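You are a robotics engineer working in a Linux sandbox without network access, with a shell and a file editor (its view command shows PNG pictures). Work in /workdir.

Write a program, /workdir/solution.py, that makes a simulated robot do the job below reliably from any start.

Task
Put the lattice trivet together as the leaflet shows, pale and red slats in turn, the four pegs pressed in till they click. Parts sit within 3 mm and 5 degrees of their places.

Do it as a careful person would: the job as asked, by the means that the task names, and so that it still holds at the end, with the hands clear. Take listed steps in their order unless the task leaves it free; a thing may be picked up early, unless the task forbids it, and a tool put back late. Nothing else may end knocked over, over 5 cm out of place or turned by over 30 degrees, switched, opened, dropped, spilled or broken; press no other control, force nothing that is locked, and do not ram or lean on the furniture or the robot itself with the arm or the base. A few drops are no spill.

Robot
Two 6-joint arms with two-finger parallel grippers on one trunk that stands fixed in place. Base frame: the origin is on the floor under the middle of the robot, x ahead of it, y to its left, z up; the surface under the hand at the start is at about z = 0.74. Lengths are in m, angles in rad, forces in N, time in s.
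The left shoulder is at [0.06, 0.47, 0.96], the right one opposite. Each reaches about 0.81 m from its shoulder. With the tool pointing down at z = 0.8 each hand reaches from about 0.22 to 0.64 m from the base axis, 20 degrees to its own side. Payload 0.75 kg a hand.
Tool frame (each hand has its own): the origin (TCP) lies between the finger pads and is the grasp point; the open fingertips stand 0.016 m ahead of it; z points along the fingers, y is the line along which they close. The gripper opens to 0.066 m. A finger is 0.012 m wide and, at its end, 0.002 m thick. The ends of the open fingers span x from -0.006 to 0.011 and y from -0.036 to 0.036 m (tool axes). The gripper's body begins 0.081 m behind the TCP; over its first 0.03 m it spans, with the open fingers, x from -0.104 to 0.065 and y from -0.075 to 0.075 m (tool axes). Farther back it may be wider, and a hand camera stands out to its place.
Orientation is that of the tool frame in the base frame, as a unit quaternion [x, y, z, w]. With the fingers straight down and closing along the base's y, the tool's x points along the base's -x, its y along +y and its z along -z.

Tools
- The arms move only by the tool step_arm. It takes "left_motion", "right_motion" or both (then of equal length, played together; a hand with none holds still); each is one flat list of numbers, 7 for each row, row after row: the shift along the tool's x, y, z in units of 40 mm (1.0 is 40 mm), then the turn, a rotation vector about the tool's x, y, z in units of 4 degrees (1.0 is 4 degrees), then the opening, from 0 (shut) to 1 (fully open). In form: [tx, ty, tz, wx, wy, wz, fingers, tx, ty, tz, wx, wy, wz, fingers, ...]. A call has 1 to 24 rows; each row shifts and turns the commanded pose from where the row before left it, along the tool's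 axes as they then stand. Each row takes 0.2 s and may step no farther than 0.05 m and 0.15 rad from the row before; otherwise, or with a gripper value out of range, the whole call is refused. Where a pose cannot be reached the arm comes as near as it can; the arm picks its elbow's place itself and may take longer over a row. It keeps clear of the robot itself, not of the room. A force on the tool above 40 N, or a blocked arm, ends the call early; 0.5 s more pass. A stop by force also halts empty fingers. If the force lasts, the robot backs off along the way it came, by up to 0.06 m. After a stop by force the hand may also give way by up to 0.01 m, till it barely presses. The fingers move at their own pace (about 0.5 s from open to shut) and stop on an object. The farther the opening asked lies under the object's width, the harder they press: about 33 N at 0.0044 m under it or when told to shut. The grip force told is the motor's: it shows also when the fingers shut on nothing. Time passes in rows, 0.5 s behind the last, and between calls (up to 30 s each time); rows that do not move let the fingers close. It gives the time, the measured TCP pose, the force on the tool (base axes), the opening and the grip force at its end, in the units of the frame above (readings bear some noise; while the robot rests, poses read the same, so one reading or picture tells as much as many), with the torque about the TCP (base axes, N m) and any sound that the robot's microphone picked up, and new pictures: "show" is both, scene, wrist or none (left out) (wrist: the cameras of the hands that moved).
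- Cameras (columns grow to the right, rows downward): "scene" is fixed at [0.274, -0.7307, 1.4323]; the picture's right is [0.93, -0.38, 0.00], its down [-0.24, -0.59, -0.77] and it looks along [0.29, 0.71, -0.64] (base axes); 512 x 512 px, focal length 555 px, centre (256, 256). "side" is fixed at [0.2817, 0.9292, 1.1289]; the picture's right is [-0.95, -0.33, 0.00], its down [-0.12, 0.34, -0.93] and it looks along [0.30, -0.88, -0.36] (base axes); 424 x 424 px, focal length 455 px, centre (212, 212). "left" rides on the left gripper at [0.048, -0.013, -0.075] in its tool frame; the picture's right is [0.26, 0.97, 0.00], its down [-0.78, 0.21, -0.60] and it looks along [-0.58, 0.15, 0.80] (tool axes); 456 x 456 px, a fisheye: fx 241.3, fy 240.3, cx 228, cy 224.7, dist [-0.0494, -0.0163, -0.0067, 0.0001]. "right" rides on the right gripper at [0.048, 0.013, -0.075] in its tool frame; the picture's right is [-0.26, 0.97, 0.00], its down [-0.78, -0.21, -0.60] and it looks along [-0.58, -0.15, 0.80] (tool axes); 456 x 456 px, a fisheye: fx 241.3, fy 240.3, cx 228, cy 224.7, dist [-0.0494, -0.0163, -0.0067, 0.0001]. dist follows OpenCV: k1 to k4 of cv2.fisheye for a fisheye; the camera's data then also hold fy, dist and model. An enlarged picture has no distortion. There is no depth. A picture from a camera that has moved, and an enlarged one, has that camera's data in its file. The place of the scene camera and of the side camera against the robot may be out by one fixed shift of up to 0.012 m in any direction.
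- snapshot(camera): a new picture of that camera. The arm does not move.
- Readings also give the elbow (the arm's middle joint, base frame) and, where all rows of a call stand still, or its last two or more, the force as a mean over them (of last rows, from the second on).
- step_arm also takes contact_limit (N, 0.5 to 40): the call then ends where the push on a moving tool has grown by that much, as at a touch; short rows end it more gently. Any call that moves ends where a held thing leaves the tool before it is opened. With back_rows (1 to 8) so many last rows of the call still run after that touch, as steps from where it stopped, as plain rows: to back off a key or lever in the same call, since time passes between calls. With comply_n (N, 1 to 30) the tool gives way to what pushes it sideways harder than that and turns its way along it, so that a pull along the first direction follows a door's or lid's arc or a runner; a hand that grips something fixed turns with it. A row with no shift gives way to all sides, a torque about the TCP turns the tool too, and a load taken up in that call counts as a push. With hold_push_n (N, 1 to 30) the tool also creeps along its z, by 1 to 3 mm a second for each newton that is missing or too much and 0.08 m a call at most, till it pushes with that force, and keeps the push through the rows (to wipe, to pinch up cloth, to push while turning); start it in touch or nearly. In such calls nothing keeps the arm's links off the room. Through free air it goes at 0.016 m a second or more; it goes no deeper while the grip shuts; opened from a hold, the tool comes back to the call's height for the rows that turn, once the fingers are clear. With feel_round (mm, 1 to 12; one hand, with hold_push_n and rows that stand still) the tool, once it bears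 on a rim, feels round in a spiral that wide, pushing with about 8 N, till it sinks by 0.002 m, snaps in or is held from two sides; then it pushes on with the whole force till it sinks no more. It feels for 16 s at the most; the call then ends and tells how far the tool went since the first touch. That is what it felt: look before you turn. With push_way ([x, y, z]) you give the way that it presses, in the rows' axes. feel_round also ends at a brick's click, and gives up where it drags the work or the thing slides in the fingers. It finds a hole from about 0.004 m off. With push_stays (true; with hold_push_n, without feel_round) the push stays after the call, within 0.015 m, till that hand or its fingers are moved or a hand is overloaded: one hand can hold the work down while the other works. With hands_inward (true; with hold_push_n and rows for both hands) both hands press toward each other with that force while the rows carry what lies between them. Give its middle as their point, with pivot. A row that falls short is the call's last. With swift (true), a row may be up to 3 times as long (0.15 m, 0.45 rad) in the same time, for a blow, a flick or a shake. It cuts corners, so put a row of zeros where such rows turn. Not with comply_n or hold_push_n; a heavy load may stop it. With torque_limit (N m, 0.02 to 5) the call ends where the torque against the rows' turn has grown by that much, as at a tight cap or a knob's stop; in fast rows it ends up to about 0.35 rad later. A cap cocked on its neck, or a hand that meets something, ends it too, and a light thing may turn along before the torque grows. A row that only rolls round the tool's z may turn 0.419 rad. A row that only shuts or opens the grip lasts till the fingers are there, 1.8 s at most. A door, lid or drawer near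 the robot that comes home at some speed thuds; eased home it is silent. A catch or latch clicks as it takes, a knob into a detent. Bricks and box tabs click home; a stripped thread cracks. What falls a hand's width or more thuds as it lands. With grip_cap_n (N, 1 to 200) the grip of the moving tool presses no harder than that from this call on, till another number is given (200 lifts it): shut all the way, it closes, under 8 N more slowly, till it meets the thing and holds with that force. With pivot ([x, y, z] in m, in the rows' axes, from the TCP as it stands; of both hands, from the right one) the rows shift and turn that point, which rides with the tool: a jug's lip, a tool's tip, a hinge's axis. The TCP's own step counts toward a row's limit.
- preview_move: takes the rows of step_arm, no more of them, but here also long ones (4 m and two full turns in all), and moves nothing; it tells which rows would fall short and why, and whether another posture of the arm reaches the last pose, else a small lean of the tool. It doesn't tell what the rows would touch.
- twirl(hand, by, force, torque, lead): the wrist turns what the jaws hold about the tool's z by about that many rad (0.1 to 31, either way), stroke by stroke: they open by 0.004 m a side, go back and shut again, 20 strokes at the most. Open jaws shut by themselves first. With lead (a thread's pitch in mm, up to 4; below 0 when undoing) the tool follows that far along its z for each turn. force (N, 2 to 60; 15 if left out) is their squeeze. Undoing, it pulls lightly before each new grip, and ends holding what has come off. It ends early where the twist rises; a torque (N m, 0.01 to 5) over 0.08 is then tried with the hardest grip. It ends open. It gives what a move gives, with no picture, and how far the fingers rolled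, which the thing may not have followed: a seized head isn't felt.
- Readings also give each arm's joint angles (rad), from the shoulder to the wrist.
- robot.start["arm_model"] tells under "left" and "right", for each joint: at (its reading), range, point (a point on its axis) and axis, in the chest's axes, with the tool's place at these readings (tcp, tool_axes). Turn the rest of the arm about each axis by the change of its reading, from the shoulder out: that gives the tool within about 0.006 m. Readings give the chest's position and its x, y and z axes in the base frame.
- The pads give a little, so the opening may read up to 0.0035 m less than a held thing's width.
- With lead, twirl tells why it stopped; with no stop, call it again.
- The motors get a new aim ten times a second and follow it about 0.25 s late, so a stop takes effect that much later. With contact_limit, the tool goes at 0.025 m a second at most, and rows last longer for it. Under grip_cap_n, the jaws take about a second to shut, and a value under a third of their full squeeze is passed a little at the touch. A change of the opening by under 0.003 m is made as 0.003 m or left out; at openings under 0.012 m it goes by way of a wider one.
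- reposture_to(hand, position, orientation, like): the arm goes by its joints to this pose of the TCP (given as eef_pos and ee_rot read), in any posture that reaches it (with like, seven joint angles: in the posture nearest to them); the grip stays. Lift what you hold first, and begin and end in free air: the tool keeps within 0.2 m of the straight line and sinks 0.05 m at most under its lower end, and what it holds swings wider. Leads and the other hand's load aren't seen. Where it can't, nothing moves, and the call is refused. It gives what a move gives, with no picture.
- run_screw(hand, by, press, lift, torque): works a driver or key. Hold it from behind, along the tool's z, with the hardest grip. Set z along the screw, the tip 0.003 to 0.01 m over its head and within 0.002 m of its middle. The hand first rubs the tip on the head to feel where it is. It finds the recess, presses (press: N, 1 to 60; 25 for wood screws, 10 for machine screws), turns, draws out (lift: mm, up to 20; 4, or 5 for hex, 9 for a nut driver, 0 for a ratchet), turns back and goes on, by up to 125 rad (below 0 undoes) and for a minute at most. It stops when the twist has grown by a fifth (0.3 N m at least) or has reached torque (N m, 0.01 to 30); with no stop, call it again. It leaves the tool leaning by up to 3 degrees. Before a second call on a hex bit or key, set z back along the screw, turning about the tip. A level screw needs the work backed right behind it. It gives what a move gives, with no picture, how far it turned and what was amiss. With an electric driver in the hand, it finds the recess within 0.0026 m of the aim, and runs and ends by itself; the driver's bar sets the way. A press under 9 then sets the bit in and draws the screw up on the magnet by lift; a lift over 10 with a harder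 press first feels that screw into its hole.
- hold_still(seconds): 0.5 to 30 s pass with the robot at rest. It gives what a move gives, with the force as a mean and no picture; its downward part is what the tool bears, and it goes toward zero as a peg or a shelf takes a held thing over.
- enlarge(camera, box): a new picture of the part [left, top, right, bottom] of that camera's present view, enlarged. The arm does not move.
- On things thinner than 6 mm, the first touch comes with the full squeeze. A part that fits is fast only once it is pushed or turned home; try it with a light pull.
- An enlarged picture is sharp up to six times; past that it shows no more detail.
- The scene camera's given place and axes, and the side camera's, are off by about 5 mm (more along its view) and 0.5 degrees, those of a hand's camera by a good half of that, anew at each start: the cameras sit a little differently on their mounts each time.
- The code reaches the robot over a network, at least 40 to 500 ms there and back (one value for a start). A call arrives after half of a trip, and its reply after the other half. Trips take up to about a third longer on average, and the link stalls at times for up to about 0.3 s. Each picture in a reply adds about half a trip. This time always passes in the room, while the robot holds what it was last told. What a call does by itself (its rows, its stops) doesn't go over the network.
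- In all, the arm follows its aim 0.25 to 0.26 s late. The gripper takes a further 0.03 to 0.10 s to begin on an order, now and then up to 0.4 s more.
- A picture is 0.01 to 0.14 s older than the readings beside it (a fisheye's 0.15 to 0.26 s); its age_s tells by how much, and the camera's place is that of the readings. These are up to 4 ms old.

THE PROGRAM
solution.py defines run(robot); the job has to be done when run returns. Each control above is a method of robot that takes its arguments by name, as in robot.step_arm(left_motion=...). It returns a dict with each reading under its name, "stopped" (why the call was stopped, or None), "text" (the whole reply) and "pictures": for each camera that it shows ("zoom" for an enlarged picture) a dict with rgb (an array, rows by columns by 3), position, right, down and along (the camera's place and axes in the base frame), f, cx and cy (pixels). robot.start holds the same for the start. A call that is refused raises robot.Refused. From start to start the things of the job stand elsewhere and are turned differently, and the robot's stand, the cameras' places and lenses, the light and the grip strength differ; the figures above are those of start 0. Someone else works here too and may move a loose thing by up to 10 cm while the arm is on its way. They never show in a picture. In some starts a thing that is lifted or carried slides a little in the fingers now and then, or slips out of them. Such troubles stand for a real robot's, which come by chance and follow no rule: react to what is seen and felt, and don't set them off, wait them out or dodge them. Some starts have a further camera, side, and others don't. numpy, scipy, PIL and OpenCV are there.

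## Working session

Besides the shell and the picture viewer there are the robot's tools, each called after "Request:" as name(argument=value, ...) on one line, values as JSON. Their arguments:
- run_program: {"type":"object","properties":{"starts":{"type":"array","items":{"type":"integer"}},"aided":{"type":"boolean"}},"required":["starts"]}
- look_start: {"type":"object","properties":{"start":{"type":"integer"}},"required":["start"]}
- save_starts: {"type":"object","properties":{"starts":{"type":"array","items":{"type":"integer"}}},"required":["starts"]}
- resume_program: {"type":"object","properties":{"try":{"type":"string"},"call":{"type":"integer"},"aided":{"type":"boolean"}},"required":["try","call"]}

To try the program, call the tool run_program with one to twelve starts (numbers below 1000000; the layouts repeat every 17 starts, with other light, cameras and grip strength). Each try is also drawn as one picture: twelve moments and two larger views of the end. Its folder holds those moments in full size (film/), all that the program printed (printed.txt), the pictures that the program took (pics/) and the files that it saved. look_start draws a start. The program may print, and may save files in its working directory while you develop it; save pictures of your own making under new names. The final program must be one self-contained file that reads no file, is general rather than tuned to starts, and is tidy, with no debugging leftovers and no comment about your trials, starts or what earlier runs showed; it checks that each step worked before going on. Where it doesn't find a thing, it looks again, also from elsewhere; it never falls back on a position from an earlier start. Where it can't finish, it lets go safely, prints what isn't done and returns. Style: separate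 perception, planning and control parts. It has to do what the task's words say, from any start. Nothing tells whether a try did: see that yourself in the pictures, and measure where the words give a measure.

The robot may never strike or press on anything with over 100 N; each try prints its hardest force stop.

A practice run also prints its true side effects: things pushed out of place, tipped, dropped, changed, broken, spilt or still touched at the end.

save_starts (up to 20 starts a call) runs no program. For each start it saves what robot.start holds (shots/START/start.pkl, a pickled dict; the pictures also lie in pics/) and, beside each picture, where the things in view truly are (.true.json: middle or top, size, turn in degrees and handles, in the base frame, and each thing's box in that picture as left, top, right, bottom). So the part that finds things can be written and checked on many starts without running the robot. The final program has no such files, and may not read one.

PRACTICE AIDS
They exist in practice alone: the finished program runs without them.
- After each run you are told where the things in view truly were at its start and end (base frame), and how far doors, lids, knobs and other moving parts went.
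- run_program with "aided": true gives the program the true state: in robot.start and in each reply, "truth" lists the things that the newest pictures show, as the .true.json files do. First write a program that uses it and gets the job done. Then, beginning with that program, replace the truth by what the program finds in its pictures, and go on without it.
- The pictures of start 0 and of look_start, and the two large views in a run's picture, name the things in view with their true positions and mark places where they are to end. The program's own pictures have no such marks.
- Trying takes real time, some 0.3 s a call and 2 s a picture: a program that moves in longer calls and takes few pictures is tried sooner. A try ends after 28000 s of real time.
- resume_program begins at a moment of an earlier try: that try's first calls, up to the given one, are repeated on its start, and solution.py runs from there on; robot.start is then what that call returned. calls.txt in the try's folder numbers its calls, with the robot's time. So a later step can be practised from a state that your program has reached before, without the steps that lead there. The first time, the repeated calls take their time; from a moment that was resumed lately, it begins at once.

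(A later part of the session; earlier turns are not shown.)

```bash
cd /workdir; cat src/p6_skills.py
```

```text
# =============================================================================
# Control: moving about and looking
# =============================================================================

class Observer:
    """Moves both arms about freely, and keeps the scene up to date with their cameras."""

    def __init__(self, robot):
        self.link, self.scene = Link(robot), Scene()
        self.arms = [Arm(self.link, side) for side in ("left", "right")]
        self.random = np.random.default_rng(0)
        self.sightings, self.stay = [], 0

    def other(self, arm):
        return self.arms[arm is self.arms[0]]

    def nearest_first(self, spot):
        return sorted(self.arms, key=lambda arm: (bool(arm.load), norm(arm.kinematics.shoulder - spot)))

    def travel(self, arm, joints):
        things = self.scene.things() + self.other(arm).bulk
        arm.reset_trim()
        if not arm.follow(plan_route(arm, joints, things), pace=0.03 if arm.load else 0.045):
            raise Trouble(f"the {arm.side} arm was stopped on its way: {self.link.reply['stopped']}")

    def rest(self, arm):
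        if np.abs(arm.joints - rest_posture(arm)).max() > 0.1:
            self.travel(arm, rest_posture(arm))

    def hover(self, arm, tool):
        """Takes the tool to a pose in free air, with the other arm out of the way."""
        self.rest(self.other(arm))
        self.travel(arm, arm.kinematics.joints(tool))
        arm.reposture(arm.command)

    def view(self, arm, points, distance, side=Z):
        """A picture of the points in a list, which is empty where the arm can't take one."""
        joints = plan_view(arm, points, self.scene.things(), distance, side)
        if joints is None:
            return []
        self.hover(arm, arm.kinematics.tool(joints))
        return [arm.picture(calibrated=arm.table_colour is not None)]

    def two_views(self, points, distance, slant=0.55):
        """Pictures of the points from either side of the nearest free arm."""
        arm = self.nearest_first(points.mean(0))[0]
        home = np.angle(as_complex(arm.kinematics.shoulder - points.mean(0)))
        bearings = home + np.array([-1, 1]) * self.random.uniform(0.7, 1.3)
        return [picture for bearing in bearings for picture in self.view(arm, points, distance, view_side(bearing, slant))]

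    def watch(self, arm, spot):
        """Has the other arm look at a spot under an arm's hand from the side; tells whether it can."""
        helper = self.other(arm)
        across = unit(arm.tool[:3, 1] * [1, 1, 0])
        side = unit(across * np.sign(across @ (helper.kinematics.shoulder - spot)) + 0.6 * Z)
        for distance in (0.26, 0.36, 0.46):
            joints = plan_view(helper, square(spot, 0.05), self.scene.things() + arm.bulk, distance, side, arm.bulk[:2])
            if joints is not None:
                self.travel(helper, joints)
                return True
        return False

    def locate_frame(self):
        """Looks for the frame where it was, and then all over the table."""
        scene = self.scene
        spots = [[x, y, TABLE] for y in (0, 0.2, -0.2, 0.4, -0.4) for x in (0.5, 0.36)]
        for spot in np.array(([scene.frame.position] * 2 if scene.frame else []) + spots):
            side = view_side(self.random.uniform(0, 2 * np.pi), 0.2)
            for picture in self.view(self.nearest_first(spot)[0], square(spot, 0.17), 0.3, side):
                frame = find_frame(picture, yaw_of(scene.frame.pose) if scene.frame else 0, scene.fitted)
                note('locate', frame and (frame.position * 1000, yaw_of(frame.pose) / DEG, frame.match), picture=picture, things=[frame] if frame else [])
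                if frame:
                    scene.frame = Thing(FRAME, frame.pose)
                    return
        raise Trouble("the frame is not in sight")

    def calibrate(self, views):
        """Looks at the empty frame from many sides, till both arms' kinematics agree about it."""
        scene = self.scene
        for _ in range(4):
            pictures = {arm: [] for arm in self.arms}
            for arm, distance in itertools.product(self.arms, np.resize([0.25, 0.17, 0.2, 0.28], views)):
                side = view_side(2.4 * len(self.sightings) + self.random.uniform(-0.3, 0.3), 0.5)
                for picture in self.view(arm, apply(scene.frame.pose, FRAME.edges[::12, :3]), distance, side):
                    pictures[arm].append(picture)
                    frame = find_frame(picture, yaw_of(scene.frame.pose), ())
                    if frame:
                        scene.frame.pose = frame.pose
                        self.sightings.append(Sighting(picture, frame, self.stay))
            for arm in self.arms:
                if arm.table_colour is None and len(pictures[arm]) > 2:
                    arm.mount = locate_camera(arm, pictures[arm])
            if self.sightings:
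                scene.frame.pose, trust = calibrate(self.arms, self.sightings)
                self.stay = self.sightings[-1].stay
                note('calibrated', (trust * 10).astype(int), [s.stay for s in self.sightings], scene.frame.position * 1000, yaw_of(scene.frame.pose) / DEG)
                if min(trust @ [seen.arm is arm for seen in self.sightings] for arm in self.arms) > 3.3:
                    for arm in self.arms:
                        if arm.table_colour is None:
                            arm.table_colour = table_colour(pictures[arm], scene.frame)
                    return
            self.locate_frame()
        raise Trouble("the hand cameras do not agree about the frame")

    def overview(self, spread):
        """Pictures of the whole table; spread varies where they are taken from."""
        pictures = []
        for arm in self.arms:
            for x, y in ((0.30, 0.14), (0.46, 0.14), (0.66, 0.16), (0.70, 0.40), (0.56, 0.32), (0.42, 0.42)):
                spot = np.array([x, -arm.kinematics.sign * y, TABLE]) + spread * self.random.uniform(-0.04, 0.04, 3) * [1, 1, 0]
                side = view_side(self.random.uniform(0, 2 * np.pi), 0.3 * spread)
                pictures += self.view(arm, square(spot, 0.12), 0.28 - 0.04 * spread, side)
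        return pictures

    def survey(self, shapes=KINDS):
        """Looks over the table for the parts of these shapes that are missing, and at first for the fixtures."""
        scene, first = self.scene, self.scene.table is None
        pictures = self.overview(0 if first else 1)
        note('survey', pictures=pictures)
        if first:
            scene.table, scene.fixtures = find_fixtures(pictures)
        scene.loose += find_parts(pictures, scene, shapes)
        note('found', [(f.shape.name[:3], *(f.position * 1000).astype(int).tolist(), int(np.arccos(f.pose[2, 2]) / DEG), round(float(merit(f)), 2)) for f in scene.loose])

    def search(self, spot, radius, shape):
        """Looks at a place from two sides, and finds the loose parts of a shape there anew."""
        scene, spot = self.scene, np.r_[spot[:2], TABLE + 0.02]
        reach = radius + shape.size[0] / 2
        pictures = self.two_views(square(spot, 0.7 * reach), min(0.11 + 0.8 * reach, 0.28))
        scene.loose = [part for part in scene.loose
                       if part.shape is not shape or norm((part.position - spot)[:2]) > 0.6 * radius]
        found = find_parts(pictures, scene, [shape], norm(map_points(spot[2]) - spot) < reach + 0.015)
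        for picture in pictures:
            note('search', spot * 1000, radius, [(f.shape.name, (f.position * 1000).round(), int(np.arccos(f.pose[2, 2]) / DEG), round(float(f.score), 2), round(float(f.match), 2)) for f in found], picture=picture, things=found)
        for part in found:
            part.inspected = radius < 0.07
        scene.loose += found

    def check_load(self, arm):
        """Measures how the part sits in the fingers; gives the picture."""
        picture = arm.picture()
        seen = fit_held(picture, arm.held)
        note('load', seen.match, seen.seen, twist_of(inverse(arm.tool) @ seen.pose @ inverse(arm.load.pose)) * 1000, arm.gap, picture=picture, things=[seen])
        if seen.shape is PEG:
            close_up = arm.close_up(seen.points)
            seen = fit_held_closely(close_up, [arm.held, seen])
            note('closely', seen.match, seen.seen, twist_of(inverse(arm.tool) @ seen.pose @ inverse(arm.load.pose)) * 1000, picture=close_up, things=[seen])
        if seen.match > 0.4:
            arm.load.pose = inverse(arm.tool) @ seen.pose
        return picture

    def hover_at_frame(self, arm, tool):
        """Hovers at a pose in the frame's frame, and measures from there the load and the frame's place."""
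        scene = self.scene
        for first in (True, False):
            before = scene.frame.pose
            self.hover(arm, before @ tool)
            picture = self.check_load(arm) if arm.load else arm.picture()
            seen = track_trivet(picture, before, scene.fitted, [arm.held] if arm.load else [])
            note('frame', seen.match, seen.seen, twist_of(inverse(before) @ seen.pose) * 1000, picture=picture, things=[seen])
            if seen.match > FAIR_MATCH:
                scene.frame.pose = seen.pose
                return
            if first:
                self.locate_frame()
                if norm(twist_of(inverse(before) @ scene.frame.pose) * [0, 0, 0.15, 1, 1, 0]) > 0.02:
                    raise Trouble("the frame has been moved")

    def look_at_seat(self, step):
        """The part that lies in a step's place, in the frame's frame; None if none does in repeated looks."""
        scene, (shape, place) = self.scene, STEPS[step]
        where, others = scene.frame.pose @ place, [other for other in scene.fitted if other != step]
        around = scene.things(fitted=False) + [Thing(STEPS[other][0], scene.frame.pose @ STEPS[other][1]) for other in others]
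        pictures = []
        for slant in (0.9, 0.7) if shape is PEG else (0.55, 0.7):
            for picture in self.two_views(apply(where, shape.points), 0.1 + 0.45 * shape.size[0], slant):
                trivet = track_trivet(picture, scene.frame.pose, others, [Thing(shape, where)])
                note('align', trivet.match, trivet.seen, twist_of(inverse(scene.frame.pose) @ trivet.pose) * 1000)
                if trivet.match > FAIR_MATCH:
                    picture.align(trivet, scene.frame.pose)
                pictures.append(picture)
            seen = fit_seated(pictures, shape, where, around)
            for picture in pictures[-2:]:
                note('seat', step, seen.match, seen.seen, twist_of(inverse(where) @ seen.pose) * 1000, picture=picture, things=[seen])
            if seen.match > 0.35 and norm(seen.points - apply(where, shape.points)).max() < 0.0045:
                return Thing(shape, inverse(scene.frame.pose) @ seen.pose)
        return None


# =============================================================================
# Control: the hands' skills
# =============================================================================

HOVER = 0.045
TOUCH = 14


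class Worker(Observer):
    """What the hands can do with the parts; each skill checks its outcome and updates the scene."""

    def close_on(self, arm, tool, span, things):
        """Goes in along the fingers, as far open as there is room for, and grips."""
        plays = np.array([PICK_PLAY, 0.004, 0.005, 0.007, 0.009])
        room = [hand_clearance(tool, span + 2 * play, things, enough=0.002, floor=-np.inf) for play in plays]
        arm.opening = min((span + 2 * plays[room > room[0] - 0.0003].max()) / FULL_OPENING, 1)
        arm.line(tool @ shift(-0.030 * Z))
        arm.ease(tool @ shift(-0.018 * Z))
        arm.line(tool, SLOW, contact_limit=TOUCH)
        note('close_on', twist_of(inverse(tool) @ arm.tool) * 1000, self.link.reply['stopped'])
        if norm(arm.tool[:3, 3] - tool[:3, 3]) < 0.005:
            arm.grip(0)
            note('gap', arm.gap)
            if EMPTY_GAP < arm.gap < span + 0.005:
                return
        self.let_go(arm, span)
        raise Trouble("the fingers missed their hold")

    def let_go(self, arm, width):
        """Opens a little, draws back along the fingers, and opens fully."""
        arm.load = None
        arm.grip(width + 2 * RELEASE_PLAY + 0.002)
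        arm.line(arm.tool @ shift(-0.025 * Z))
        arm.opening = 1.0
        arm.line(shift(0.015 * Z) @ arm.tool @ shift(-0.025 * Z), still=2)

    def pick(self, pick):
        arm, part = pick.arm, pick.part
        self.hover(arm, shift(0.015 * Z) @ pick.tool @ shift(-HOVER * Z))
        things = self.scene.things(without=part)
        picture = arm.picture()
        seen = fit_resting(picture, part, things)
        note('pick', part.shape.name, seen.score, seen.match, seen.seen, twist_of(inverse(part.pose) @ seen.pose) * 1000, picture=picture, things=[seen])
        if merit(seen) < 0.25:
            raise Trouble(f"the {part.shape.name} is not where it was")
        if isinstance(part.shape, NotchedBar):
            turned = fit_resting(picture, Thing(part.shape, seen.pose @ spin(X, np.pi)), things)
            note('turned', merit(seen), merit(turned))
            if merit(turned) > merit(seen) + 0.03:
                raise Trouble(f"the {part.shape.name} lies the other way up")
        part.pose = seen.pose
        self.close_on(arm, pick.tool, pick.span, things)
        self.scene.loose.remove(part)
        arm.load = pick.load
        arm.line(shift(0.05 * Z) @ arm.tool)
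        self.check_load(arm)

    def set_down(self, arm):
        """Lays the load on a free spot; gives that spot."""
        tool = plan_set_down(arm, self.scene)
        self.hover(arm, shift(0.04 * Z) @ tool)
        arm.line(shift(0.012 * Z) @ tool)
        arm.line(tool, SLOW, contact_limit=8)
        self.scene.loose.append(arm.held)
        self.let_go(arm, arm.gap)
        return self.scene.loose[-1].position

    def hand_over(self, giver, steps):
        """Passes the load to the other hand, and gives that hand's arm."""
        taker, shape = self.other(giver), giver.load.shape
        onward = fitting_costs(self.arms, self.scene, steps)
        cost, give, take, width = plan_handover(giver, taker, giver.load, giver.gap, self.scene, onward)
        note('handover', cost, width)
        if give is None:
            raise Trouble(f"no way to hand the {shape.name} over")
        self.hover(giver, give)
        self.check_load(giver)
        self.travel(taker, taker.kinematics.joints(giver.held.pose @ take @ shift(-0.06 * Z)))
        taker.reposture(taker.command)
        picture, hand = taker.picture(), Thing(hand_for(giver.gap), giver.tool)
        seen = fit_edges([picture], giver.held, 12, (0.02,) * 3 + (0.003,) * 3, [hand])
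        note('offer', seen.score, seen.match, seen.seen, twist_of(inverse(giver.held.pose) @ seen.pose) * 1000, picture=picture, things=[seen])
        self.close_on(taker, (seen if seen.match > 0.4 else giver.held).pose @ take, width, [hand])
        taker.load = Thing(shape, inverse(take))
        self.let_go(giver, giver.gap)
        self.rest(giver)
        self.check_load(taker)
        return taker

    def enter_bar(self, arm, step, place, sway):
        """Works the held bar down into a place; tells whether it got there."""
        stages = plan_entry(arm, place, release_place(self.scene, step), sway)
        if arm.load.shape is END_BAR:
            arm.line(shift(0.02 * Z) @ stages[0][0])
        arm.ease(shift(0.007 * Z) @ stages[0][0])
        arm.ease(stages[0][0])
        note('entry', twist_of(inverse(stages[0][0]) @ arm.tool) * 1000, arm.force)
        for stage in stages:
            options = {"contact_limit": 8} if stage is stages[-1] else {}
            arm.follow(arm.kinematics.joints(stage), SLOW, **options)
            note('stage', (arm.tool - stage[-1])[:3, 3] * 1000, arm.force)
            if arm.tool[2, 3] - stage[-1, 2, 3] > 0.0045:
                return False
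        self.check_load(arm)
        misfit = (arm.held.points - apply(place, arm.load.shape.points))[:, 2]
        note('down', misfit.min() * 1000, misfit.max() * 1000)
        return misfit.max() < 0.007

    def aim_peg(self, arm, viewers, hole):
        """Brings the held peg plumb over a hole by sight; gives the peg's pose against the hole, or None."""
        peg = arm.held.pose
        arm.ease(plan_upright(arm.tool, peg, hole + 0.014 * Z))
        grasp = arm.load.pose
        for _ in range(4):
            arm.settle(plan_upright(arm.tool, arm.tool @ grasp, hole + 0.006 * Z))
            points = np.vstack([arm.held.points, square(hole, 0.012)])
            peg = find_peg_over_hole([viewer.close_up(points) for viewer in viewers], arm.held, hole, arm.bulk[0])
            if peg is None:
                return None
            grasp = inverse(arm.tool) @ peg
            note('aim', (tip_of(peg) - hole) * 1000, peg[:2, 2] / DEG, (tip_of(peg) - tip_of(arm.held.pose)) * 1000)
            if norm((tip_of(peg) - hole)[:2]) < 0.002 and norm(peg[:2, 2]) < 3 * DEG:
                break
        return peg

    def enter_peg(self, arm, step):
        """Lowers the held peg through the end bar into the frame's hole; tells whether it got there."""
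        hole, rest = self.scene.bar_hole(step)[1], tip_of(release_place(self.scene, step))
        viewers = [arm] + [self.other(arm)] * self.watch(arm, hole + 0.004 * Z)
        for _ in range(3):
            peg = self.aim_peg(arm, viewers, hole)
            if peg is None:
                break
            upright = plan_upright(arm.tool, peg, np.zeros(3))
            arm.settle(shift(hole + 0.003 * Z) @ upright)
            arm.line(shift(hole - 0.006 * Z) @ upright, SLOW)
            note('bar', ((arm.tool - upright)[:3, 3] - hole) * 1000, arm.force)
            for sway in (0, 0.0012, 0.0024) * int(arm.tool[2, 3] - upright[2, 3] < hole[2] - 0.003):
                ways = turn(np.outer(np.arange(5) * np.pi / 2, Z)) @ X * sway if sway else [0.007 * Z]
                arm.follow(arm.kinematics.joints(shift(rest - 0.001 * Z + np.vstack([ways, 0 * Z])) @ upright), SLOW)
                note('frame', sway, ((arm.tool - upright)[:3, 3] - rest) * 1000, arm.force)
                if arm.tool[2, 3] - upright[2, 3] < rest[2] + 0.003:
                    return True
            arm.line(shift((hole[2] + 0.02 + upright[2, 3] - arm.tool[2, 3]) * Z) @ arm.tool, 2 * SLOW)
            self.check_load(arm)
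        return False

    def fit(self, arm, steps):
        """Sets the load into the place of one of these steps, and gives that step."""
        scene, shape = self.scene, arm.load.shape
        for attempt in range(2 if shape is PEG else 5):
            cost, step, place = plan_fitting(arm, scene, steps)
            note('fit', shape.name, step, cost, arm.side, np.arccos(-(place @ inverse(arm.load.pose))[2, 2].clip(-1, 1)) / DEG)
            if not np.isfinite(cost):
                break
            place = inverse(scene.frame.pose) @ place
            aside = -0.04 * np.sign(place[0, 3]) * X * (shape is END_BAR)
            self.hover_at_frame(arm, shift(HOVER * Z + aside) @ place @ inverse(arm.load.pose))
            place, sway = scene.frame.pose @ place, 1 + 0.4 * attempt
            if self.enter_peg(arm, step) if shape is PEG else self.enter_bar(arm, step, place, sway):
                self.release(arm)
                scene.fitted[step] = Thing(*STEPS[step])
                return step
            arm.line(shift(0.03 * Z) @ arm.tool)
        raise Trouble(f"the {shape.name} does not go into its place")

    def release(self, arm):
        """Lets go of a fitted part; a runner, which went in tilted, is helped to drop."""
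        width = arm.gap
        if arm.load.shape is RUNNER:
            arm.load = None
            arm.grip(0.016)
            arm.follow(arm.kinematics.joints(arm.tool @ shift(np.outer([4, -4, 0], Y) * MM)), SLOW)
        self.let_go(arm, width)

    def press(self, step):
        """Pushes a peg down with the shut fingertips; tells whether it clicked, and how proud they stayed."""
        arm, press = plan_press(self.arms, self.scene, step)
        self.hover_at_frame(arm, shift(0.055 * Z) @ press)
        tool, arm.opening = self.scene.frame.pose @ press, 0.0
        note('press', arm.side, np.arccos(-tool[2, 2].clip(-1, 1)) / DEG)
        arm.line(shift(0.028 * Z) @ tool, still=3)
        arm.ease(shift(0.017 * Z) @ tool)
        arm.line(tool, SLOW, contact_limit=6)
        note('touch', (arm.tool - tool)[:3, 3] * 1000, arm.force)
        clicked = self.link.heard("snap")
        for force in range(6, 42, 3):
            seated = clicked
            done = arm.bear_down(tool, force)
            note('push', force, twist_of(inverse(tool) @ arm.tool)[:3] * 1000, (arm.tool - tool)[:3, 3] * 1000, arm.force)
            clicked, proud = clicked or self.link.heard("snap"), arm.tool[2, 3] - tool[2, 3]
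            if seated or not done or arm.force[2] > 33 or proud < -0.005:
                break
        arm.reset_trim()
        arm.line(shift(0.03 * Z) @ tool)
        arm.opening = 1.0
        arm.line(shift(0.055 * Z) @ tool, still=2)
        return clicked, proud

    def drag(self, arm, tools):
        """Grips the frame's wall at the first of these poses and pulls it through the others."""
        scene, before = self.scene, self.scene.frame.pose
        self.hover_at_frame(arm, inverse(before) @ shift(0.015 * Z) @ tools[0] @ shift(-HOVER * Z))
        tools = scene.frame.pose @ inverse(before) @ tools
        self.close_on(arm, tools[0], 0.010, scene.things(without=scene.frame))
        grasp = inverse(scene.frame.pose) @ arm.tool
        arm.follow(arm.kinematics.joints(tools[1:]), pace=0.012)
        note('drag', twist_of(inverse(tools[-1]) @ arm.tool) * 1000, arm.force, self.link.reply['stopped'])
        scene.frame.pose = arm.tool @ inverse(grasp)
        self.stay += 1
        self.let_go(arm, 0.016)
        self.locate_frame()
```

```bash
cd /workdir; cat src/p7_job.py
```

```text
# =============================================================================
# The job
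# =============================================================================

SETBACKS = (Trouble, ValueError, LookupError, cv2.error)


class Job:
    """Works through the leaflet, and sorts out what goes wrong on the way."""

    def __init__(self, robot):
        self.worker = Worker(robot)
        self.scene, self.arms = self.worker.scene, self.worker.arms
        self.pressed, self.failed_picks, self.doubt = set(), [], None

    def open_steps(self, steps=range(len(STEPS))):
        return [step for step in steps
                if step not in self.scene.fitted or (STEPS[step][0] is PEG and step not in self.pressed)]

    def get_ready(self):
        """Calibrates the arms on the empty frame, and finds what lies on the table."""
        for arm in self.arms:
            arm.reposture(rest_posture(arm))
        self.worker.locate_frame()
        self.worker.calibrate(views=5)
        self.worker.survey()
        for _ in range(2):
            if any(map(self.scene.missing, KINDS)):
                self.worker.survey()

    def bring_frame_near(self):
        """Drags the frame to where the arms can do the open steps best."""
        scene, stay = self.scene, self.worker.stay
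        for _ in range(5):
            room = room_map(scene.table, [TRUNK] + scene.fixtures + scene.loose)
            plans = plan_drags(self.arms, scene.frame.pose, [STEPS[step] for step in self.open_steps()], room)
            strokes = (plan_stroke(self.arms, strokes[0], scene) if strokes else () for _, strokes in plans)
            stroke = next(stroke for stroke in strokes if stroke is not None)
            note('drags', plans[0][0], len(plans[0][1]), bool(stroke))
            if not stroke:
                break
            self.worker.drag(*stroke)
        if self.worker.stay > stay and not scene.fitted:
            self.worker.calibrate(views=3)

    def choose_pick(self, steps):
        """The best pick for these steps, of a part that is known well enough."""
        scene, shape = self.scene, STEPS[steps[0]][0]
        for _ in range(6):
            parts = [part for part in scene.loose if part.shape is shape]
            if not parts:
                self.worker.survey([shape])
                if not any(part.shape is shape for part in scene.loose):
                    break
                continue
            pick = plan_pick(self.arms, scene, steps, self.failed_picks)
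            if pick and (shape is not PEG or pick.part.inspected):
                return pick
            part = pick.part if pick else min(parts, key=lambda part: part.inspected)
            if part.inspected:
                part.inspected = False
                raise Trouble(f"the {shape.name} can't be gripped where it lies")
            self.worker.search(part.position, 0.045, shape)
        raise Trouble(f"no {shape.name} can be made out")

    def confirm(self, step):
        """Counts a step's part as fitted only if it is seen to lie in its place."""
        self.doubt = (self.scene.frame.pose @ STEPS[step][1])[:3, 3]
        part = self.worker.look_at_seat(step)
        if not part:
            del self.scene.fitted[step]
            raise Trouble(f"the {STEPS[step][0].name} does not lie in its place")
        self.scene.fitted[step], self.doubt = part, None

    def fit_one(self, steps):
        """Takes a part to the place of one of these steps."""
        worker, pick = self.worker, self.choose_pick(steps)
        arm, self.doubt = pick.arm, pick.part.position
        note('PICK', pick.part.shape.name, arm.side, pick.part.position * 1000, pick.cost, pick.width, pick.span, np.arccos(-pick.tool[2, 2].clip(-1, 1)) / DEG, pick.load.position * 1000)
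        self.failed_picks.append(pick.tool)
        worker.pick(pick)
        for _ in range(3):
            if not np.isfinite(plan_fitting(arm, self.scene, steps)[0]):
                arm = worker.hand_over(arm, steps)
        step = worker.fit(arm, steps)
        self.failed_picks.pop()
        self.doubt = None
        if STEPS[step][0] is not PEG:
            self.confirm(step)

    def press_home(self, step):
        """Presses a standing peg till it clicks; one that won't go down counts as loose again."""
        scene = self.scene
        for _ in range(2):
            clicked, proud = self.worker.press(step)
            if clicked or proud < 0.005:
                if not clicked:
                    self.confirm(step)
                self.pressed.add(step)
                bar = scene.bar_hole(step)[0]
                if any(scene.bar_hole(other)[0] == bar for other in self.open_steps()):
                    scene.fitted[bar] = self.worker.look_at_seat(bar) or scene.fitted[bar]
                return
        scene.loose.append(Thing(PEG, shift((proud - 0.0015) * Z) @ scene.frame.pose @ scene.fitted.pop(step).pose))
        scene.loose[-1].inspected = True
        raise Trouble("the peg does not click in")

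    def free_hands(self):
        """Sets down what the hands hold; notes where a part may lie that is no longer known."""
        for arm in self.arms:
            if arm.load and arm.gap < EMPTY_GAP:
                self.doubt, arm.load = arm.held.position, None
            if arm.load:
                self.doubt = self.worker.set_down(arm)
            if arm.opening < 1:
                self.worker.let_go(arm, arm.gap)

    def recover(self, shape):
        """Gets the hands free and the scene right again after a trouble."""
        self.free_hands()
        if self.doubt is not None:
            spot, self.doubt = self.doubt, None
            self.worker.search(spot, 0.05, shape)
            if self.scene.missing(shape):
                self.worker.search(spot, 0.14, shape)

    def complete(self, group):
        """Does a group of like steps."""
        shape, troubled = STEPS[group[0]][0], group[0] == 0
        for _ in range(6 * len(group)):
            steps = self.open_steps(group)
            if not steps:
                return
            try:
                if troubled:
                    self.recover(shape)
                    self.bring_frame_near()
                troubled = False
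                checkpoint(self, steps)
                standing = [step for step in steps if step in self.scene.fitted]
                if standing:
                    self.press_home(standing[0])
                else:
                    self.fit_one(steps)
            except SETBACKS as trouble:
                note('TROUBLE', trouble, '' if isinstance(trouble, Trouble) else traceback.format_exc())
                print(f"Trying again: {trouble}.")
                troubled = True
        if self.open_steps(group):
            raise Trouble(f"too many tries with the {shape.name}s")

    def finish(self):
        self.free_hands()
        for arm in self.arms:
            self.worker.rest(arm)


def persist(action, tries=3):
    """Runs an action, again after a setback; tells whether it got through."""
    for _ in range(tries):
        try:
            action()
            return True
        except SETBACKS as trouble:
            note('TROUBLE', trouble, '' if isinstance(trouble, Trouble) else traceback.format_exc())
            print(f"Setback: {trouble}.")
    return False


def run(robot):
    job = Job(robot)
    if persist(job.get_ready):
        for group in GROUPS:
            if not persist(functools.partial(job.complete, group), tries=1):
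                break
    persist(job.finish)
    left = [STEPS[step][0].name for step in job.open_steps()]
    print("Not done: " + ", ".join(left) + "." if left else "The trivet is put together.")
```

```bash
cd /workdir; sed -n 1,250p src/p4_plan.py
```

```text
# =============================================================================
# Planning: clearance, routes and views
# =============================================================================

EASY_STRETCH, FULL_STRETCH = 0.555, 0.594
DOWN = spin(Y, np.pi)


@functools.lru_cache(None)
def hand_at(millimetres):
    return Hand(millimetres * MM)


def hand_for(gap):
    return hand_at(round(gap / MM))


def clearance(points, things, margins=0.0, enough=0.02, floor=TABLE):
    """How far each set of points stays from the table and the things, up to enough."""
    flat = points.reshape(-1, 3)
    gaps = flat[:, 2] - floor
    extents = [thing.extent + np.array([[-1], [1]]) * (enough + np.max(margins)) for thing in things]
    low = np.flatnonzero(flat[:, 2] < max((extent[1, 2] for extent in extents), default=0))
    x, y, z = np.ascontiguousarray(flat[low].T)
    for thing, ((x0, y0, _), (x1, y1, z1)) in zip(things, extents):
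        near = low[(z < z1) & (x > x0) & (x < x1) & (y > y0) & (y < y1)]
        local = apply(inverse(thing.pose), flat[near])
        for box in thing.shape.boxes if len(near) else ():
            gaps[near] = np.minimum(gaps[near], box_distance(local, box))
    return np.minimum((gaps.reshape(points.shape[:-1]) - margins).min(-1), enough)


def hand_clearance(tools, gap, things, **options):
    hand = hand_for(gap)
    return clearance(apply(tools, hand.points), things, hand.margins, **options)


def strain(arm, tools):
    """How hard it is for the arm to take up tool poses; infinite where it can't."""
    costs = np.full(tools.shape[:-2], np.inf)
    able = arm.kinematics.reaches(tools, FULL_STRETCH)
    joints = arm.kinematics.joints(tools[able])
    room = np.minimum(joints - JOINT_LOW, JOINT_HIGH - joints).min(-1)
    stretch = (arm.kinematics.stretch(tools[able]) - EASY_STRETCH) / (FULL_STRETCH - EASY_STRETCH)
    costs[able] = 2 * np.maximum(stretch, 0) ** 2 + 4 * np.maximum(0.25 - room, 0) + 0.1 * np.abs(joints[:, 3])
    return costs


def plan_route(arm, goal, things):
    """Joint postures that lead to a goal with the hand and its load clear of the things."""
    start, best = arm.joints, (-np.inf, None)
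    for lift in (0, 0.1, 0.2, 0.35, 0.5):
        raised = np.array([0, -lift, 0, 0, 0, 0])
        path = np.array([start, start + raised, goal + raised, goal])
        tools = arm.kinematics.tool(np.vstack([np.linspace(a, b, n) for a, b, n in zip(path, path[1:], (5, 40, 5))]))
        room = hand_clearance(tools, arm.gap, things)
        if arm.load:
            room = np.minimum(room, clearance(apply(tools @ arm.load.pose, arm.load.shape.points), things))
        spare = (room - min(0.018, room[0] - MM, room[-1] - MM)).min()
        best = max(best, (spare, path[1:] if lift else path[-1:]), key=lambda option: option[0])
        if spare >= 0:
            break
    if best[0] < -0.01:
        raise Trouble("no free way for the arm")
    return best[1]


def plan_view(arm, points, things, distance, side=Z, screens=()):
    """Joints from which the hand camera sees the points past the screens, as nearly as it can from one side."""
    centre = points.mean(0)
    yaw, lean, heading, aim = combinations(np.arange(18) * 20, (0, 15, 30, 45), np.arange(8) * 45, (5, 20, 35))
    turns = spin(Z, heading * DEG) @ spin(Y, lean * DEG) @ spin(Z, yaw * DEG) @ DOWN
    tools = shift(centre) @ turns @ shift(-arm.mount[:3, 3] - distance * turn(np.outer(-aim * DEG, Y)) @ Z)
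    costs = strain(arm, tools)
    tools, costs = tools[costs < 2], costs[costs < 2]
    cameras, joints = tools @ arm.mount, arm.kinematics.joints(tools)
    free = arm.lens.open_pixels(arm.mount, FULL_OPENING, 6).astype(np.uint8)
    if len(tools):
        hidden = 1 - sample(free, arm.lens.project(apply(inverse(cameras), points)), cv2.INTER_NEAREST).mean(1)
        askew = np.arccos(np.clip(unit(cameras[:, :3, 3] - centre) @ side, -1, 1))
        for screen in screens:
            back, grown = inverse(screen.pose), screen.shape.boxes + np.array([[-0.004], [0.004]])
            hidden += first_hit(apply(back, centre[None])[0], apply(back, cameras[:, :3, 3]), grown) < 1
        costs = 0.3 * costs + 4 * hidden + askew + 0.03 * np.abs(joints - arm.joints).sum(1)
    for batch in np.array_split(np.argsort(costs), 10):
        clear = batch[hand_clearance(tools[batch], FULL_OPENING, things) >= 0.02]
        if len(clear):
            return joints[clear[0]]
    return None


def view_side(bearing, slant):
    """The direction from what is looked at to the camera."""
    return turn(bearing * Z) @ turn(slant * Y) @ Z


def rest_posture(arm):
    sign = arm.kinematics.sign
    return arm.kinematics.joints(flat_pose(0.34, -sign * 0.54, 1.0, -sign * 0.25) @ DOWN)


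# =============================================================================
# Planning: grasps
# =============================================================================

LENGTHWISE_COST = 3.0


class Grasps:
    """Tool poses in a shape's frame, the widths between the pads, and how poor each grasp is."""

    def __init__(self, poses, widths, costs):
        self.poses, self.widths, self.costs = poses, np.broadcast_to(widths, costs.shape), costs


def pinch(lean, behind):
    """The tool pointing down at a lean, with the origin this far behind its fingertips."""
    return spin(Y, lean) @ DOWN @ shift(np.multiply.outer(behind, Z) - FINGERTIP)


def pinch_top(offset, top, depth, lean):
    """The tool leaning along x, with its lowest corner this deep under the top."""
    height = top - depth + 0.006 * np.cos(lean) + FINGERTIP_HALF_WIDTH * np.abs(np.sin(lean))
    return flat_pose(offset, 0, height, 0) @ pinch(lean, 0.006)


@functools.lru_cache(None)
def grasps_of(shape):
    if shape is PEG:
        lean, behind, on_shaft = combinations(np.arange(-180, 180, 6) * DEG, np.array([3, 5, 7]) * MM, (0, 1))
        poses = flat_pose(0, 0, -0.020 * on_shaft, 0) @ pinch(lean, behind)
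        sound = (on_shaft == 0) | (np.abs(lean) > 55 * DEG)
        costs = 150 * (0.007 - behind) + 0.3 * on_shaft
        way, lean = combinations((-1, 1), np.arange(-54, 55, 12) * DEG)
        lengthwise = shift(-0.013 * Z) @ spin(Y, -PEG_LYING) @ spin(Z, way * np.pi / 2) @ pinch(lean, 0 * lean)
        return Grasps(np.vstack([poses[sound], lengthwise]),
                      np.r_[np.where(on_shaft, 0.008, 0.018)[sound], np.full(len(lean), PEG.size[2])],
                      np.r_[costs[sound], np.full(len(lean), LENGTHWISE_COST)])
    face, lean, offset = combinations(np.arange(2 if shape is END_BAR else 4), np.arange(-48, 49, 6) * DEG, shape.teeth)
    height, width = shape.size[2 - face % 2], shape.size[1 + face % 2]
    poses = spin(X, face * np.pi / 2) @ pinch_top(offset, height / 2, np.minimum(height - 0.0025, 0.013), lean)
    return Grasps(poses, width, 1.2 * lean ** 2 + 5 * (offset / shape.size[0]) ** 2)


def grasp_costs(arm, tools, widths, things, play):
    """The cost of tool poses at which the fingers stand this far open on each side."""
    costs = np.where(tools[..., 2, 2] < -0.45, strain(arm, tools), np.inf)
    for width in np.unique(widths):
        able = np.isfinite(costs) & (widths == width)
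        room = hand_clearance(tools[able], width + 2 * play, things, enough=0.005)
        costs[able] += np.where(room > 0.001, 100 * (0.005 - room), np.inf)
    return costs


# =============================================================================
# Planning: from where a part lies to its place
# =============================================================================

PICK_PLAY, RELEASE_PLAY, HANDOVER_PLAY = 0.003, 0.002, 0.006
HANDOVER_COST, SET_DOWN_COST = 2.5, 9.0
MEETING_SPOT = np.array([0.36, 0, 0.89])


def release_place(scene, step):
    """Where the hand lets go of a step's part: pegs are pressed the last of their way."""
    shape, place = STEPS[step]
    return scene.frame.pose @ shift(0.009 * Z * (shape is PEG)) @ place


def fitting_options(arm, scene, steps, poses, widths):
    """For each step and way round: the part's pose, and the cost of each grasp there."""
    places = np.array([release_place(scene, step) @ STEPS[step][0].symmetries for step in steps])
    return places, grasp_costs(arm, places[:, :, None] @ poses, widths, scene.things(), RELEASE_PLAY)


def fitting_costs(arms, scene, steps):
    """For each arm, the cost of fitting the part of one of these steps with each grasp."""
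    grasps = grasps_of(STEPS[steps[0]][0])
    return {arm: fitting_options(arm, scene, steps, grasps.poses, grasps.widths)[1].min((0, 1)) for arm in arms}


def plan_fitting(arm, scene, steps):
    """The cost, the step and the pose for the part in the hand."""
    places, costs = fitting_options(arm, scene, steps, inverse(arm.load.pose)[None], arm.gap)
    best = np.unravel_index(np.argmin(costs), costs.shape)[:2]
    return costs.min(), steps[best[0]], places[best]


# How a part is worked into its seat: its pitch, and stages of offsets in mm along it, across it and up.
SLAT_ENTRY = (0, [[(0, 0, 20), (0, 0, 17), (1, 1, 15), (-1, -1, 13), (1, -1, 11), (-1, 1, 9)],
                  [(1, 1, 7), (-1, -1, 5), (1, -1, 3.5), (0, 0, 2)]])
ENTRIES = {
    RUNNER: (2.2 * DEG, [[(2.5, 0, 29), (2.5, 0, 25), (2.5, 1.5, 23.5), (2.5, -1.5, 21.5), (2.5, 0, 20), (-3, 0, 18),
                          (-3, 0, 15)], [(-3, 1.5, 13.5), (-3, -1.5, 11.5), (-1, 0, 10)]]),
    PALE_SLAT: SLAT_ENTRY,
    RED_SLAT: SLAT_ENTRY,
    END_BAR: (0, [[(0, 0, 4), (0, 0, 2)]]),
}


def plan_entry(arm, place, upright, sway):
    """Stages of tool poses that work the load into a place; upright is that place with its z up."""
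    pitch, stages = ENTRIES[arm.load.shape]
    basis = upright @ spin(Z, np.pi * ((inverse(upright) @ shift(arm.kinematics.shoulder))[0, 3] > 0))
    tool = spin(Y, -pitch) @ inverse(basis) @ place @ inverse(arm.load.pose)
    return [basis @ shift(np.multiply(stage, [sway, sway, 1]) * MM) @ tool for stage in stages + [[(0, 0, 0)]]]


def plan_upright(tool, peg, tips):
    """Tool poses that stand a peg, now at a pose in the tool at another, upright with its tip at these spots."""
    tilt = np.cross(peg[:3, 2], Z)
    return shift(tips) @ pose(turn(tilt * (norm(tilt) > 1.5 * DEG))) @ shift(-tip_of(peg)) @ tool


def plan_press(arms, scene, step):
    """The arm, and the pose in the frame's frame, in which its shut fingertips lie on a seated peg."""
    heading, lean, roll = combinations(np.arange(24) * 15 * DEG, np.arange(0, 56, 5) * DEG, np.arange(12) * 30 * DEG)
    top = STEPS[step][1] @ shift(PEG.bounds[1, 2] * Z)
    presses = top @ spin(Z, heading) @ spin(Y, lean) @ DOWN @ spin(Z, roll) @ shift(-FINGERTIP)
    tips = apply(presses, finger_corners(0, FINGERTIP[2:]).reshape(-1, 3))
    presses = shift(np.outer(top[2, 3] - tips[..., 2].min(1), Z)) @ presses
    things = [thing for thing in scene.things() if norm(thing.position - (scene.frame.pose @ top)[:3, 3]) > 0.02]
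    options = []
    for arm in arms:
        tools = scene.frame.pose @ presses
        costs = strain(arm, tools) + 2 * lean ** 2 + 0.02 * np.abs(arm.kinematics.joints(tools) - arm.joints).sum(1)
        best = np.argsort(costs)[:600]
        clear = np.minimum(*[hand_clearance(shift(rise * Z) @ tools[best], gap, things)
                             for rise, gap in ((0, 0), (0.04, FULL_OPENING))]) > 0.004
        options += [(costs[i], arm, presses[i]) for i in best[clear][:1] if np.isfinite(costs[i])]
    if not options:
        raise Trouble("no way to press the peg")
    return min(options, key=lambda option: option[0])[1:]


def meeting_tools(arm):
    """Poses in which an arm can hold a part out to the other one."""
    heading, lean, roll = combinations(np.arange(-60, 61, 20), np.arange(15, 91, 15), np.arange(18) * 20)
    turns = spin(Z, (heading + 90 * arm.kinematics.sign) * DEG) @ spin(Y, -lean * DEG) @ DOWN @ spin(Z, roll * DEG)
    tools = np.vstack([shift(MEETING_SPOT + rise * Z) @ turns for rise in (-0.03, 0.04)])
    costs = strain(arm, tools) + 3 * (tools[:, 2, 3] - MEETING_SPOT[2])
    return tools[costs < 0.6], costs[costs < 0.6]


def plan_handover(giver, taker, load, width, scene, onward, twice=True):
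    """The cost from here on, the giver's pose, and the taker's grasp and its width."""
    shape, grasps = load.shape, grasps_of(load.shape)
    takes = (shape.symmetries[::1 + (shape is PEG), None] @ grasps.poses).reshape(-1, 4, 4)
    kinds = np.arange(len(takes)) % len(grasps.poses)
    later = np.minimum(onward[taker], onward[giver].min() + HANDOVER_COST if twice else np.inf)
```

```bash
cd /workdir; sed -n 250,500p src/p4_plan.py
```

```text
    later = np.minimum(onward[taker], onward[giver].min() + HANDOVER_COST if twice else np.inf)
    costs = (grasps.costs + later)[kinds]
    costs[((load.pose @ takes)[:, 2, 2] > 0.3) | (np.maximum(width, grasps.widths[kinds]) > 0.03)] = np.inf
    for gap in np.unique(grasps.widths):
        able = np.isfinite(costs) & (grasps.widths[kinds] == gap)
        room = hand_clearance(load.pose @ takes[able], gap + 2 * HANDOVER_PLAY, [Thing(hand_for(width + 0.01), pose())],
                              enough=0.012, floor=-np.inf)
        costs[able] += np.where(room > 0.003, 60 * (0.012 - room), np.inf)
    best = np.argsort(costs)[:min(150, np.isfinite(costs).sum())]
    gives, efforts = meeting_tools(giver)
    things = scene.things()
    clear = np.minimum(hand_clearance(gives, width, things), clearance(apply(gives @ load.pose, shape.points), things))
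    gives, efforts = gives[clear > 0.018], efforts[clear > 0.018]
    tools = (gives @ load.pose)[:, None] @ takes[best]
    facing = taker.kinematics.sign * tools[..., 1, 2] > 0.25
    totals = np.where(facing, costs[best] + efforts[:, None], np.inf)
    totals[facing] += np.maximum(strain(taker, tools[facing]), strain(taker, tools[facing] @ shift(-0.06 * Z)))
    for _ in range(min(8, totals.size)):
        give, take = np.unravel_index(np.argmin(totals), totals.shape)
        cost, kind = totals[give, take], kinds[best[take]]
        if not np.isfinite(cost):
            break
        if hand_clearance(tools[give, take][None], FULL_OPENING, things)[0] < 0.015:
            totals[give, take] = np.inf
            continue
        if later[kind] < onward[taker][kind]:
            held = Thing(shape, inverse(takes[best[take]]))
            cost += plan_handover(taker, giver, held, grasps.widths[kind], scene, onward, False)[0] - later[kind]
        if np.isfinite(cost):
            return cost + HANDOVER_COST, gives[give], takes[best[take]], grasps.widths[kind]
        totals[:, kinds[best] == kind] = np.inf
    return np.inf, None, None, None


class Pick:
    """An arm's grasp of a part. The part squares up to the hold as the fingers shut from their span."""

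    def __init__(self, arm, part, kind, approach, span, cost):
        grasps = grasps_of(part.shape)
        self.arm, self.part, self.kind, self.approach, self.span, self.cost = arm, part, kind, approach, span, cost
        self.load, self.width = Thing(part.shape, inverse(grasps.poses[kind])), grasps.widths[kind]

    @property
    def tool(self):
        return self.part.pose @ self.approach


def picks_of(arm, part, things):
    """The best way to take a part with each of its grasps; askew ones are for parts far away."""
    shape, grasps = part.shape, grasps_of(part.shape)
    sunk = ground(part.points, [thing for thing in things if thing.shape is BOARD]) - part.points[:, 2]
    where = shift(sunk[sunk < 0.005].max(initial=0) * Z) @ part.pose
    slants = [(roll, 0) for roll in ((0,) if shape is PEG else (0, -8, 8, -16, 16, -24, 24))]
    if norm((part.position - arm.kinematics.shoulder)[:2]) > EASY_STRETCH:
        slants += [(0, skew) for skew in (-14, 14, -28, 28, -40, 40)]
    picks = {}
    for roll, skew in np.array(slants) * DEG:
        squared = where @ spin(X, roll) @ shape.symmetries[:, None] @ grasps.poses
        pads = shift((squared @ shift(FINGERTIP - 0.005 * Z))[..., :3, 3])
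        swing = pads @ spin(Z, skew) @ inverse(pads)
        tools = swing @ squared
        spans = np.minimum(grasps.widths / np.cos(skew) + 0.025 * np.abs(np.tan(skew)), FULL_OPENING - 2 * PICK_PLAY)
        costs = grasp_costs(arm, tools, spans, things, PICK_PLAY) + grasps.costs
        costs += 12 * abs(roll) + 4 * abs(skew) + 4 * tools[..., 2, 1] ** 2
        if skew:
            reach = np.abs(grasps.poses[:, :3] @ np.r_[FINGERTIP, 1])[:, 0] + grasps.widths / 2 * np.abs(np.tan(skew))
            costs[:, grasps.widths > 0.03 if shape is PEG else reach > shape.size[0] / 2 - 0.007] = np.inf
        able = np.isfinite(costs)
        if skew and able.any():
            swept = apply(swing[able] @ where, shape.points)
            costs[able] += 2 * (clearance(swept, [thing for thing in things if thing.shape is not BOARD], floor=0) < 0.002)
        for kind in np.flatnonzero(able.any(0)):
            way = np.argmin(costs[:, kind])
            if kind not in picks or costs[way, kind] < picks[kind].cost:
                picks[kind] = Pick(arm, part, kind, inverse(where) @ tools[way, kind], spans[kind], costs[way, kind])
    return list(picks.values())


def plan_pick(arms, scene, steps, failed):
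    """The pick that leads best to one of these steps: directly, by the other hand or by setting down; or None."""
    shape, onward = STEPS[steps[0]][0], fitting_costs(arms, scene, steps)
    picks = [pick for arm in arms for part in scene.loose if part.shape is shape
             for pick in picks_of(arm, part, scene.things(without=part))]
    if not picks:
        return None
    for pick, tool in itertools.product(picks, failed):
        miss = twist_of(inverse(tool) @ pick.tool)
        pick.cost += 2 * (norm(miss[3:]) < 0.02 and norm(miss[:3]) < 0.3)
    totals = {pick: pick.cost + min(onward[pick.arm][pick.kind], SET_DOWN_COST) for pick in picks}
    tried = set()
    for pick in sorted(picks, key=lambda pick: pick.cost):
        hold = inverse(pick.load.pose)
        family = (pick.arm, pick.width, tuple(np.round(hold[:3, 2] * 1.5)), round(hold[0, 3] / 0.03))
        if pick.cost + HANDOVER_COST + 0.3 < min(totals.values()) and family not in tried and len(tried) < 8:
            tried.add(family)
            taker = arms[pick.arm is arms[0]]
            later = plan_handover(pick.arm, taker, pick.load, pick.width, scene, onward)[0]
            totals[pick] = min(totals[pick], pick.cost + later)
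    return min(totals, key=totals.get)


def plan_set_down(arm, scene):
    """A tool pose that lays the load on a free and level spot in easy reach."""
    shape, sign = arm.load.shape, arm.kinematics.sign
    rests = spin(Y, PEG_LYING) @ shape.symmetries if shape is PEG else spin(X, np.arange(4) * np.pi / 2)
    tool = min(rests @ inverse(arm.load.pose), key=lambda tool: tool[2, 2] + abs(tool[2, 1]))
    if tool[2, 2] > -0.6 or abs(tool[2, 1]) > 0.3:
        tool = DOWN @ shift(-arm.load.position)
    points = apply(tool @ arm.load.pose, shape.points)
    x, y, yaw = combinations(np.arange(0.24, 0.61, 0.02), -sign * np.arange(0, 0.5, 0.02), np.arange(24) * 15 * DEG)
    under = apply(flat_pose(x, y, 0, yaw), box_points([points.min(0) * [1, 1, 0], points.max(0) * [1, 1, 0]], 0.02))
    room = room_at(room_map(scene.table, [thing for thing in scene.things() if thing.shape is not BOARD]), as_complex(under))
    heights = ground(under, scene.fixtures)
    free = (room.min(1) > 0.012) & (np.ptp(heights, axis=1) < MM)
    lowest = min(points[:, 2].min() - 0.0015, hand_clearance(tool[None], arm.gap + 0.008, [], floor=0)[0] - 0.0015)
    tools = flat_pose(x, y, heights[:, 0] - lowest, yaw)[free] @ tool
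    away = as_complex(tools[:, :3, 3] - arm.kinematics.shoulder)
    costs = grasp_costs(arm, tools, arm.gap, scene.things(), 0) + 15 * np.maximum(0.07 - room[free].min(1), 0)
    costs += 3 * np.abs(np.abs(away) - 0.42) + 0.5 * np.abs(np.sin(yaw[free] - np.angle(away)))
    if not np.isfinite(costs).any():
        raise Trouble(f"no room to set the {shape.name} down")
    return tools[np.argmin(costs)]


# =============================================================================
# Planning: dragging the frame into both arms' reach
# =============================================================================
# Places on the table are complex numbers here, headings complex numbers of length one.

STROKE_STEP, STROKE_COST = 0.012, 0.6
FRICTION_RADIUS = 0.13
WALL_GRIPS = np.array([complex(x, y) for x in np.linspace(-0.1, 0.1, 7) for y in (-0.080, 0.080)])


def as_complex(points):
    return points[..., 0] + 1j * points[..., 1]


def lean_strain(arm, spots, axes, leans):
    """A quick guess of the cost to work at spots with the hand leaning along axes."""
    home = as_complex(arm.kinematics.shoulder) - spots
    along = np.abs(home if axes is None else (home * axes.conj()).real)
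    costs = []
    for lean in np.array(leans) * DEG:
        back, drop = HAND * np.sin(lean), HAND * (1 - np.cos(lean))
        stretch = np.sqrt(np.abs(home) ** 2 - 2 * back * along + back ** 2 + drop ** 2)
        over = np.maximum(stretch - EASY_STRETCH, 0) / (FULL_STRETCH - EASY_STRETCH)
        costs.append(2 * over * np.minimum(over, 1) + 1.2 * lean ** 2)
    return np.min(costs, 0)


def awkwardness(arms, spots, headings, steps):
    """How hard these steps are with the frame at these spots and headings."""
    total = 0
    for shape, place in steps:
        axes, leans = (None, (0, 25, 42)) if shape is PEG else (headings * as_complex(place[:3, 0]), (6, 20, 34))
        places = spots + headings * as_complex(place[:3, 3])
        costs = [lean_strain(arm, places, axes, leans) for arm in arms]
        by_hand = {"runner": (0, 1.5), "end bar": (0, 0), "peg": (0, 0)}.get(shape.name, (1.5, 0))
        total = total + np.minimum(costs[0] + by_hand[0], costs[1] + by_hand[1])
        total = total + 15 * np.maximum(TRUNK.extent[1, 0] + 0.075 - places.real, 0) * (shape is PEG)
    return total


def room_map(table, things):
    """How far each cell of the map lies from the things and the table's edge."""
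    return cv2.distanceTransform(np.uint8(table & ~footprints(things)), cv2.DIST_L2, 5) * MAP_CELL


def room_at(room, spots):
    cells = (spots - complex(*MAP_CORNER)) / MAP_CELL + (0.5 + 0.5j)
    return room[np.clip(cells.real.astype(int), 0, MAP_SHAPE[0] - 1), np.clip(cells.imag.astype(int), 0, MAP_SHAPE[1] - 1)]


def strokes_from(arms, spot, heading, room):
    """Every straight pull at the frame's wall that is free: its grip, its way and its effort."""
    outline = np.unique(as_complex(box_points(FRAME.bounds, 0.02)))
    outline = outline[(np.abs(outline.real) > 0.144) | (np.abs(outline.imag) > 0.084)]
    least = min(0.008, room_at(room, spot + heading * outline).min())
    grips, pulls = combinations(WALL_GRIPS, STROKE_STEP * np.exp(1j * np.arange(24) * 15 * DEG))
    headings = np.full((len(grips), 1), heading)
    for _ in range(16):
        swing = ((headings[:, -1] * grips).conj() * pulls).imag / (FRICTION_RADIUS ** 2 + np.abs(grips) ** 2)
        headings = np.c_[headings, headings[:, -1] * np.exp(1j * swing)]
    hands = (spot + heading * grips)[:, None] + np.outer(pulls, np.arange(17))
    spots = hands - headings * grips[:, None]
    efforts = np.min([np.maximum.accumulate(lean_strain(arm, hands, headings, (0, 15, 30)), 1) for arm in arms], 0)
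    gaps = room_at(room, spots[..., None] + headings[..., None] * outline).min(-1)
    free = np.logical_and.accumulate((gaps >= least) & (efforts < 1.6), 1)
    stroke, length = np.nonzero(free[:, 2:])
    length += 2
    efforts = 0.3 * efforts[stroke, length] + 40 * np.maximum(0.02 - gaps[stroke, length], 0) ** 1.2
    ways = [(grips[i], spots[i, :n + 1], headings[i, :n + 1]) for i, n in zip(stroke, length)]
    return ways, spots[stroke, length], headings[stroke, length], efforts


def plan_drags(arms, place, steps, room):
    """Series of up to three strokes with what they cost, best first; one is to leave the frame be."""
    spot, heading = as_complex(place[:3, 3]), as_complex(place[:3, 0])
    plans = [(awkwardness(arms, np.array([spot]), np.array([heading]), steps)[0], [])]
    beam = [(0, [], spot, heading)]
    for _ in range(3):
        grown = {}
        for spent, strokes, spot, heading in beam:
            ways, spots, headings, efforts = strokes_from(arms, spot, heading, room)
            costs = spent + STROKE_COST + efforts + awkwardness(arms, spots, headings, steps)
            for i in np.argsort(costs)[:400]:
                cell = (np.round(spots[i] / 0.02), round(np.angle(headings[i] ** 2) / (16 * DEG)))
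                if costs[i] < grown.get(cell, [np.inf])[0]:
                    grown[cell] = (costs[i], spent + STROKE_COST + efforts[i], strokes + [ways[i]], spots[i], headings[i])
        best = sorted(grown.values(), key=lambda entry: entry[0])[:24]
        plans += [(entry[0], entry[2]) for entry in best]
        beam = [entry[1:] for entry in best]
    return sorted(plans, key=lambda plan: plan[0])


def stroke_places(stroke):
    _, spots, headings = stroke
    return flat_pose(spots.real, spots.imag, TABLE + FRAME_HEIGHT, np.angle(headings))


def plan_stroke(arms, stroke, scene):
    """The arm and its tool poses for a stroke, or None."""
    places, grip = stroke_places(stroke), stroke[0]
    flips, leans = combinations((0, np.pi), np.arange(-36, 37, 6) * DEG)
    grasps = flat_pose(grip.real, grip.imag, 0, flips) @ pinch_top(0, 0, 0.015, leans)
    tools = places @ grasps[:, None]
    options = []
    for arm in arms:
        costs = grasp_costs(arm, tools, 0.010, scene.things(without=scene.frame, fitted=False), 0.003).max(1)
        costs += grasp_costs(arm, tools[:, 0], 0.010, scene.things(), 0.003) + leans ** 2
        costs[np.ptp(arm.kinematics.joints(tools), axis=1).max(1) > 2.5] = np.inf
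        options.append((costs.min(), arm, tools[np.argmin(costs)]))
    cost, arm, tools = min(options, key=lambda option: option[0])
    return (arm, tools) if np.isfinite(cost) else None
```

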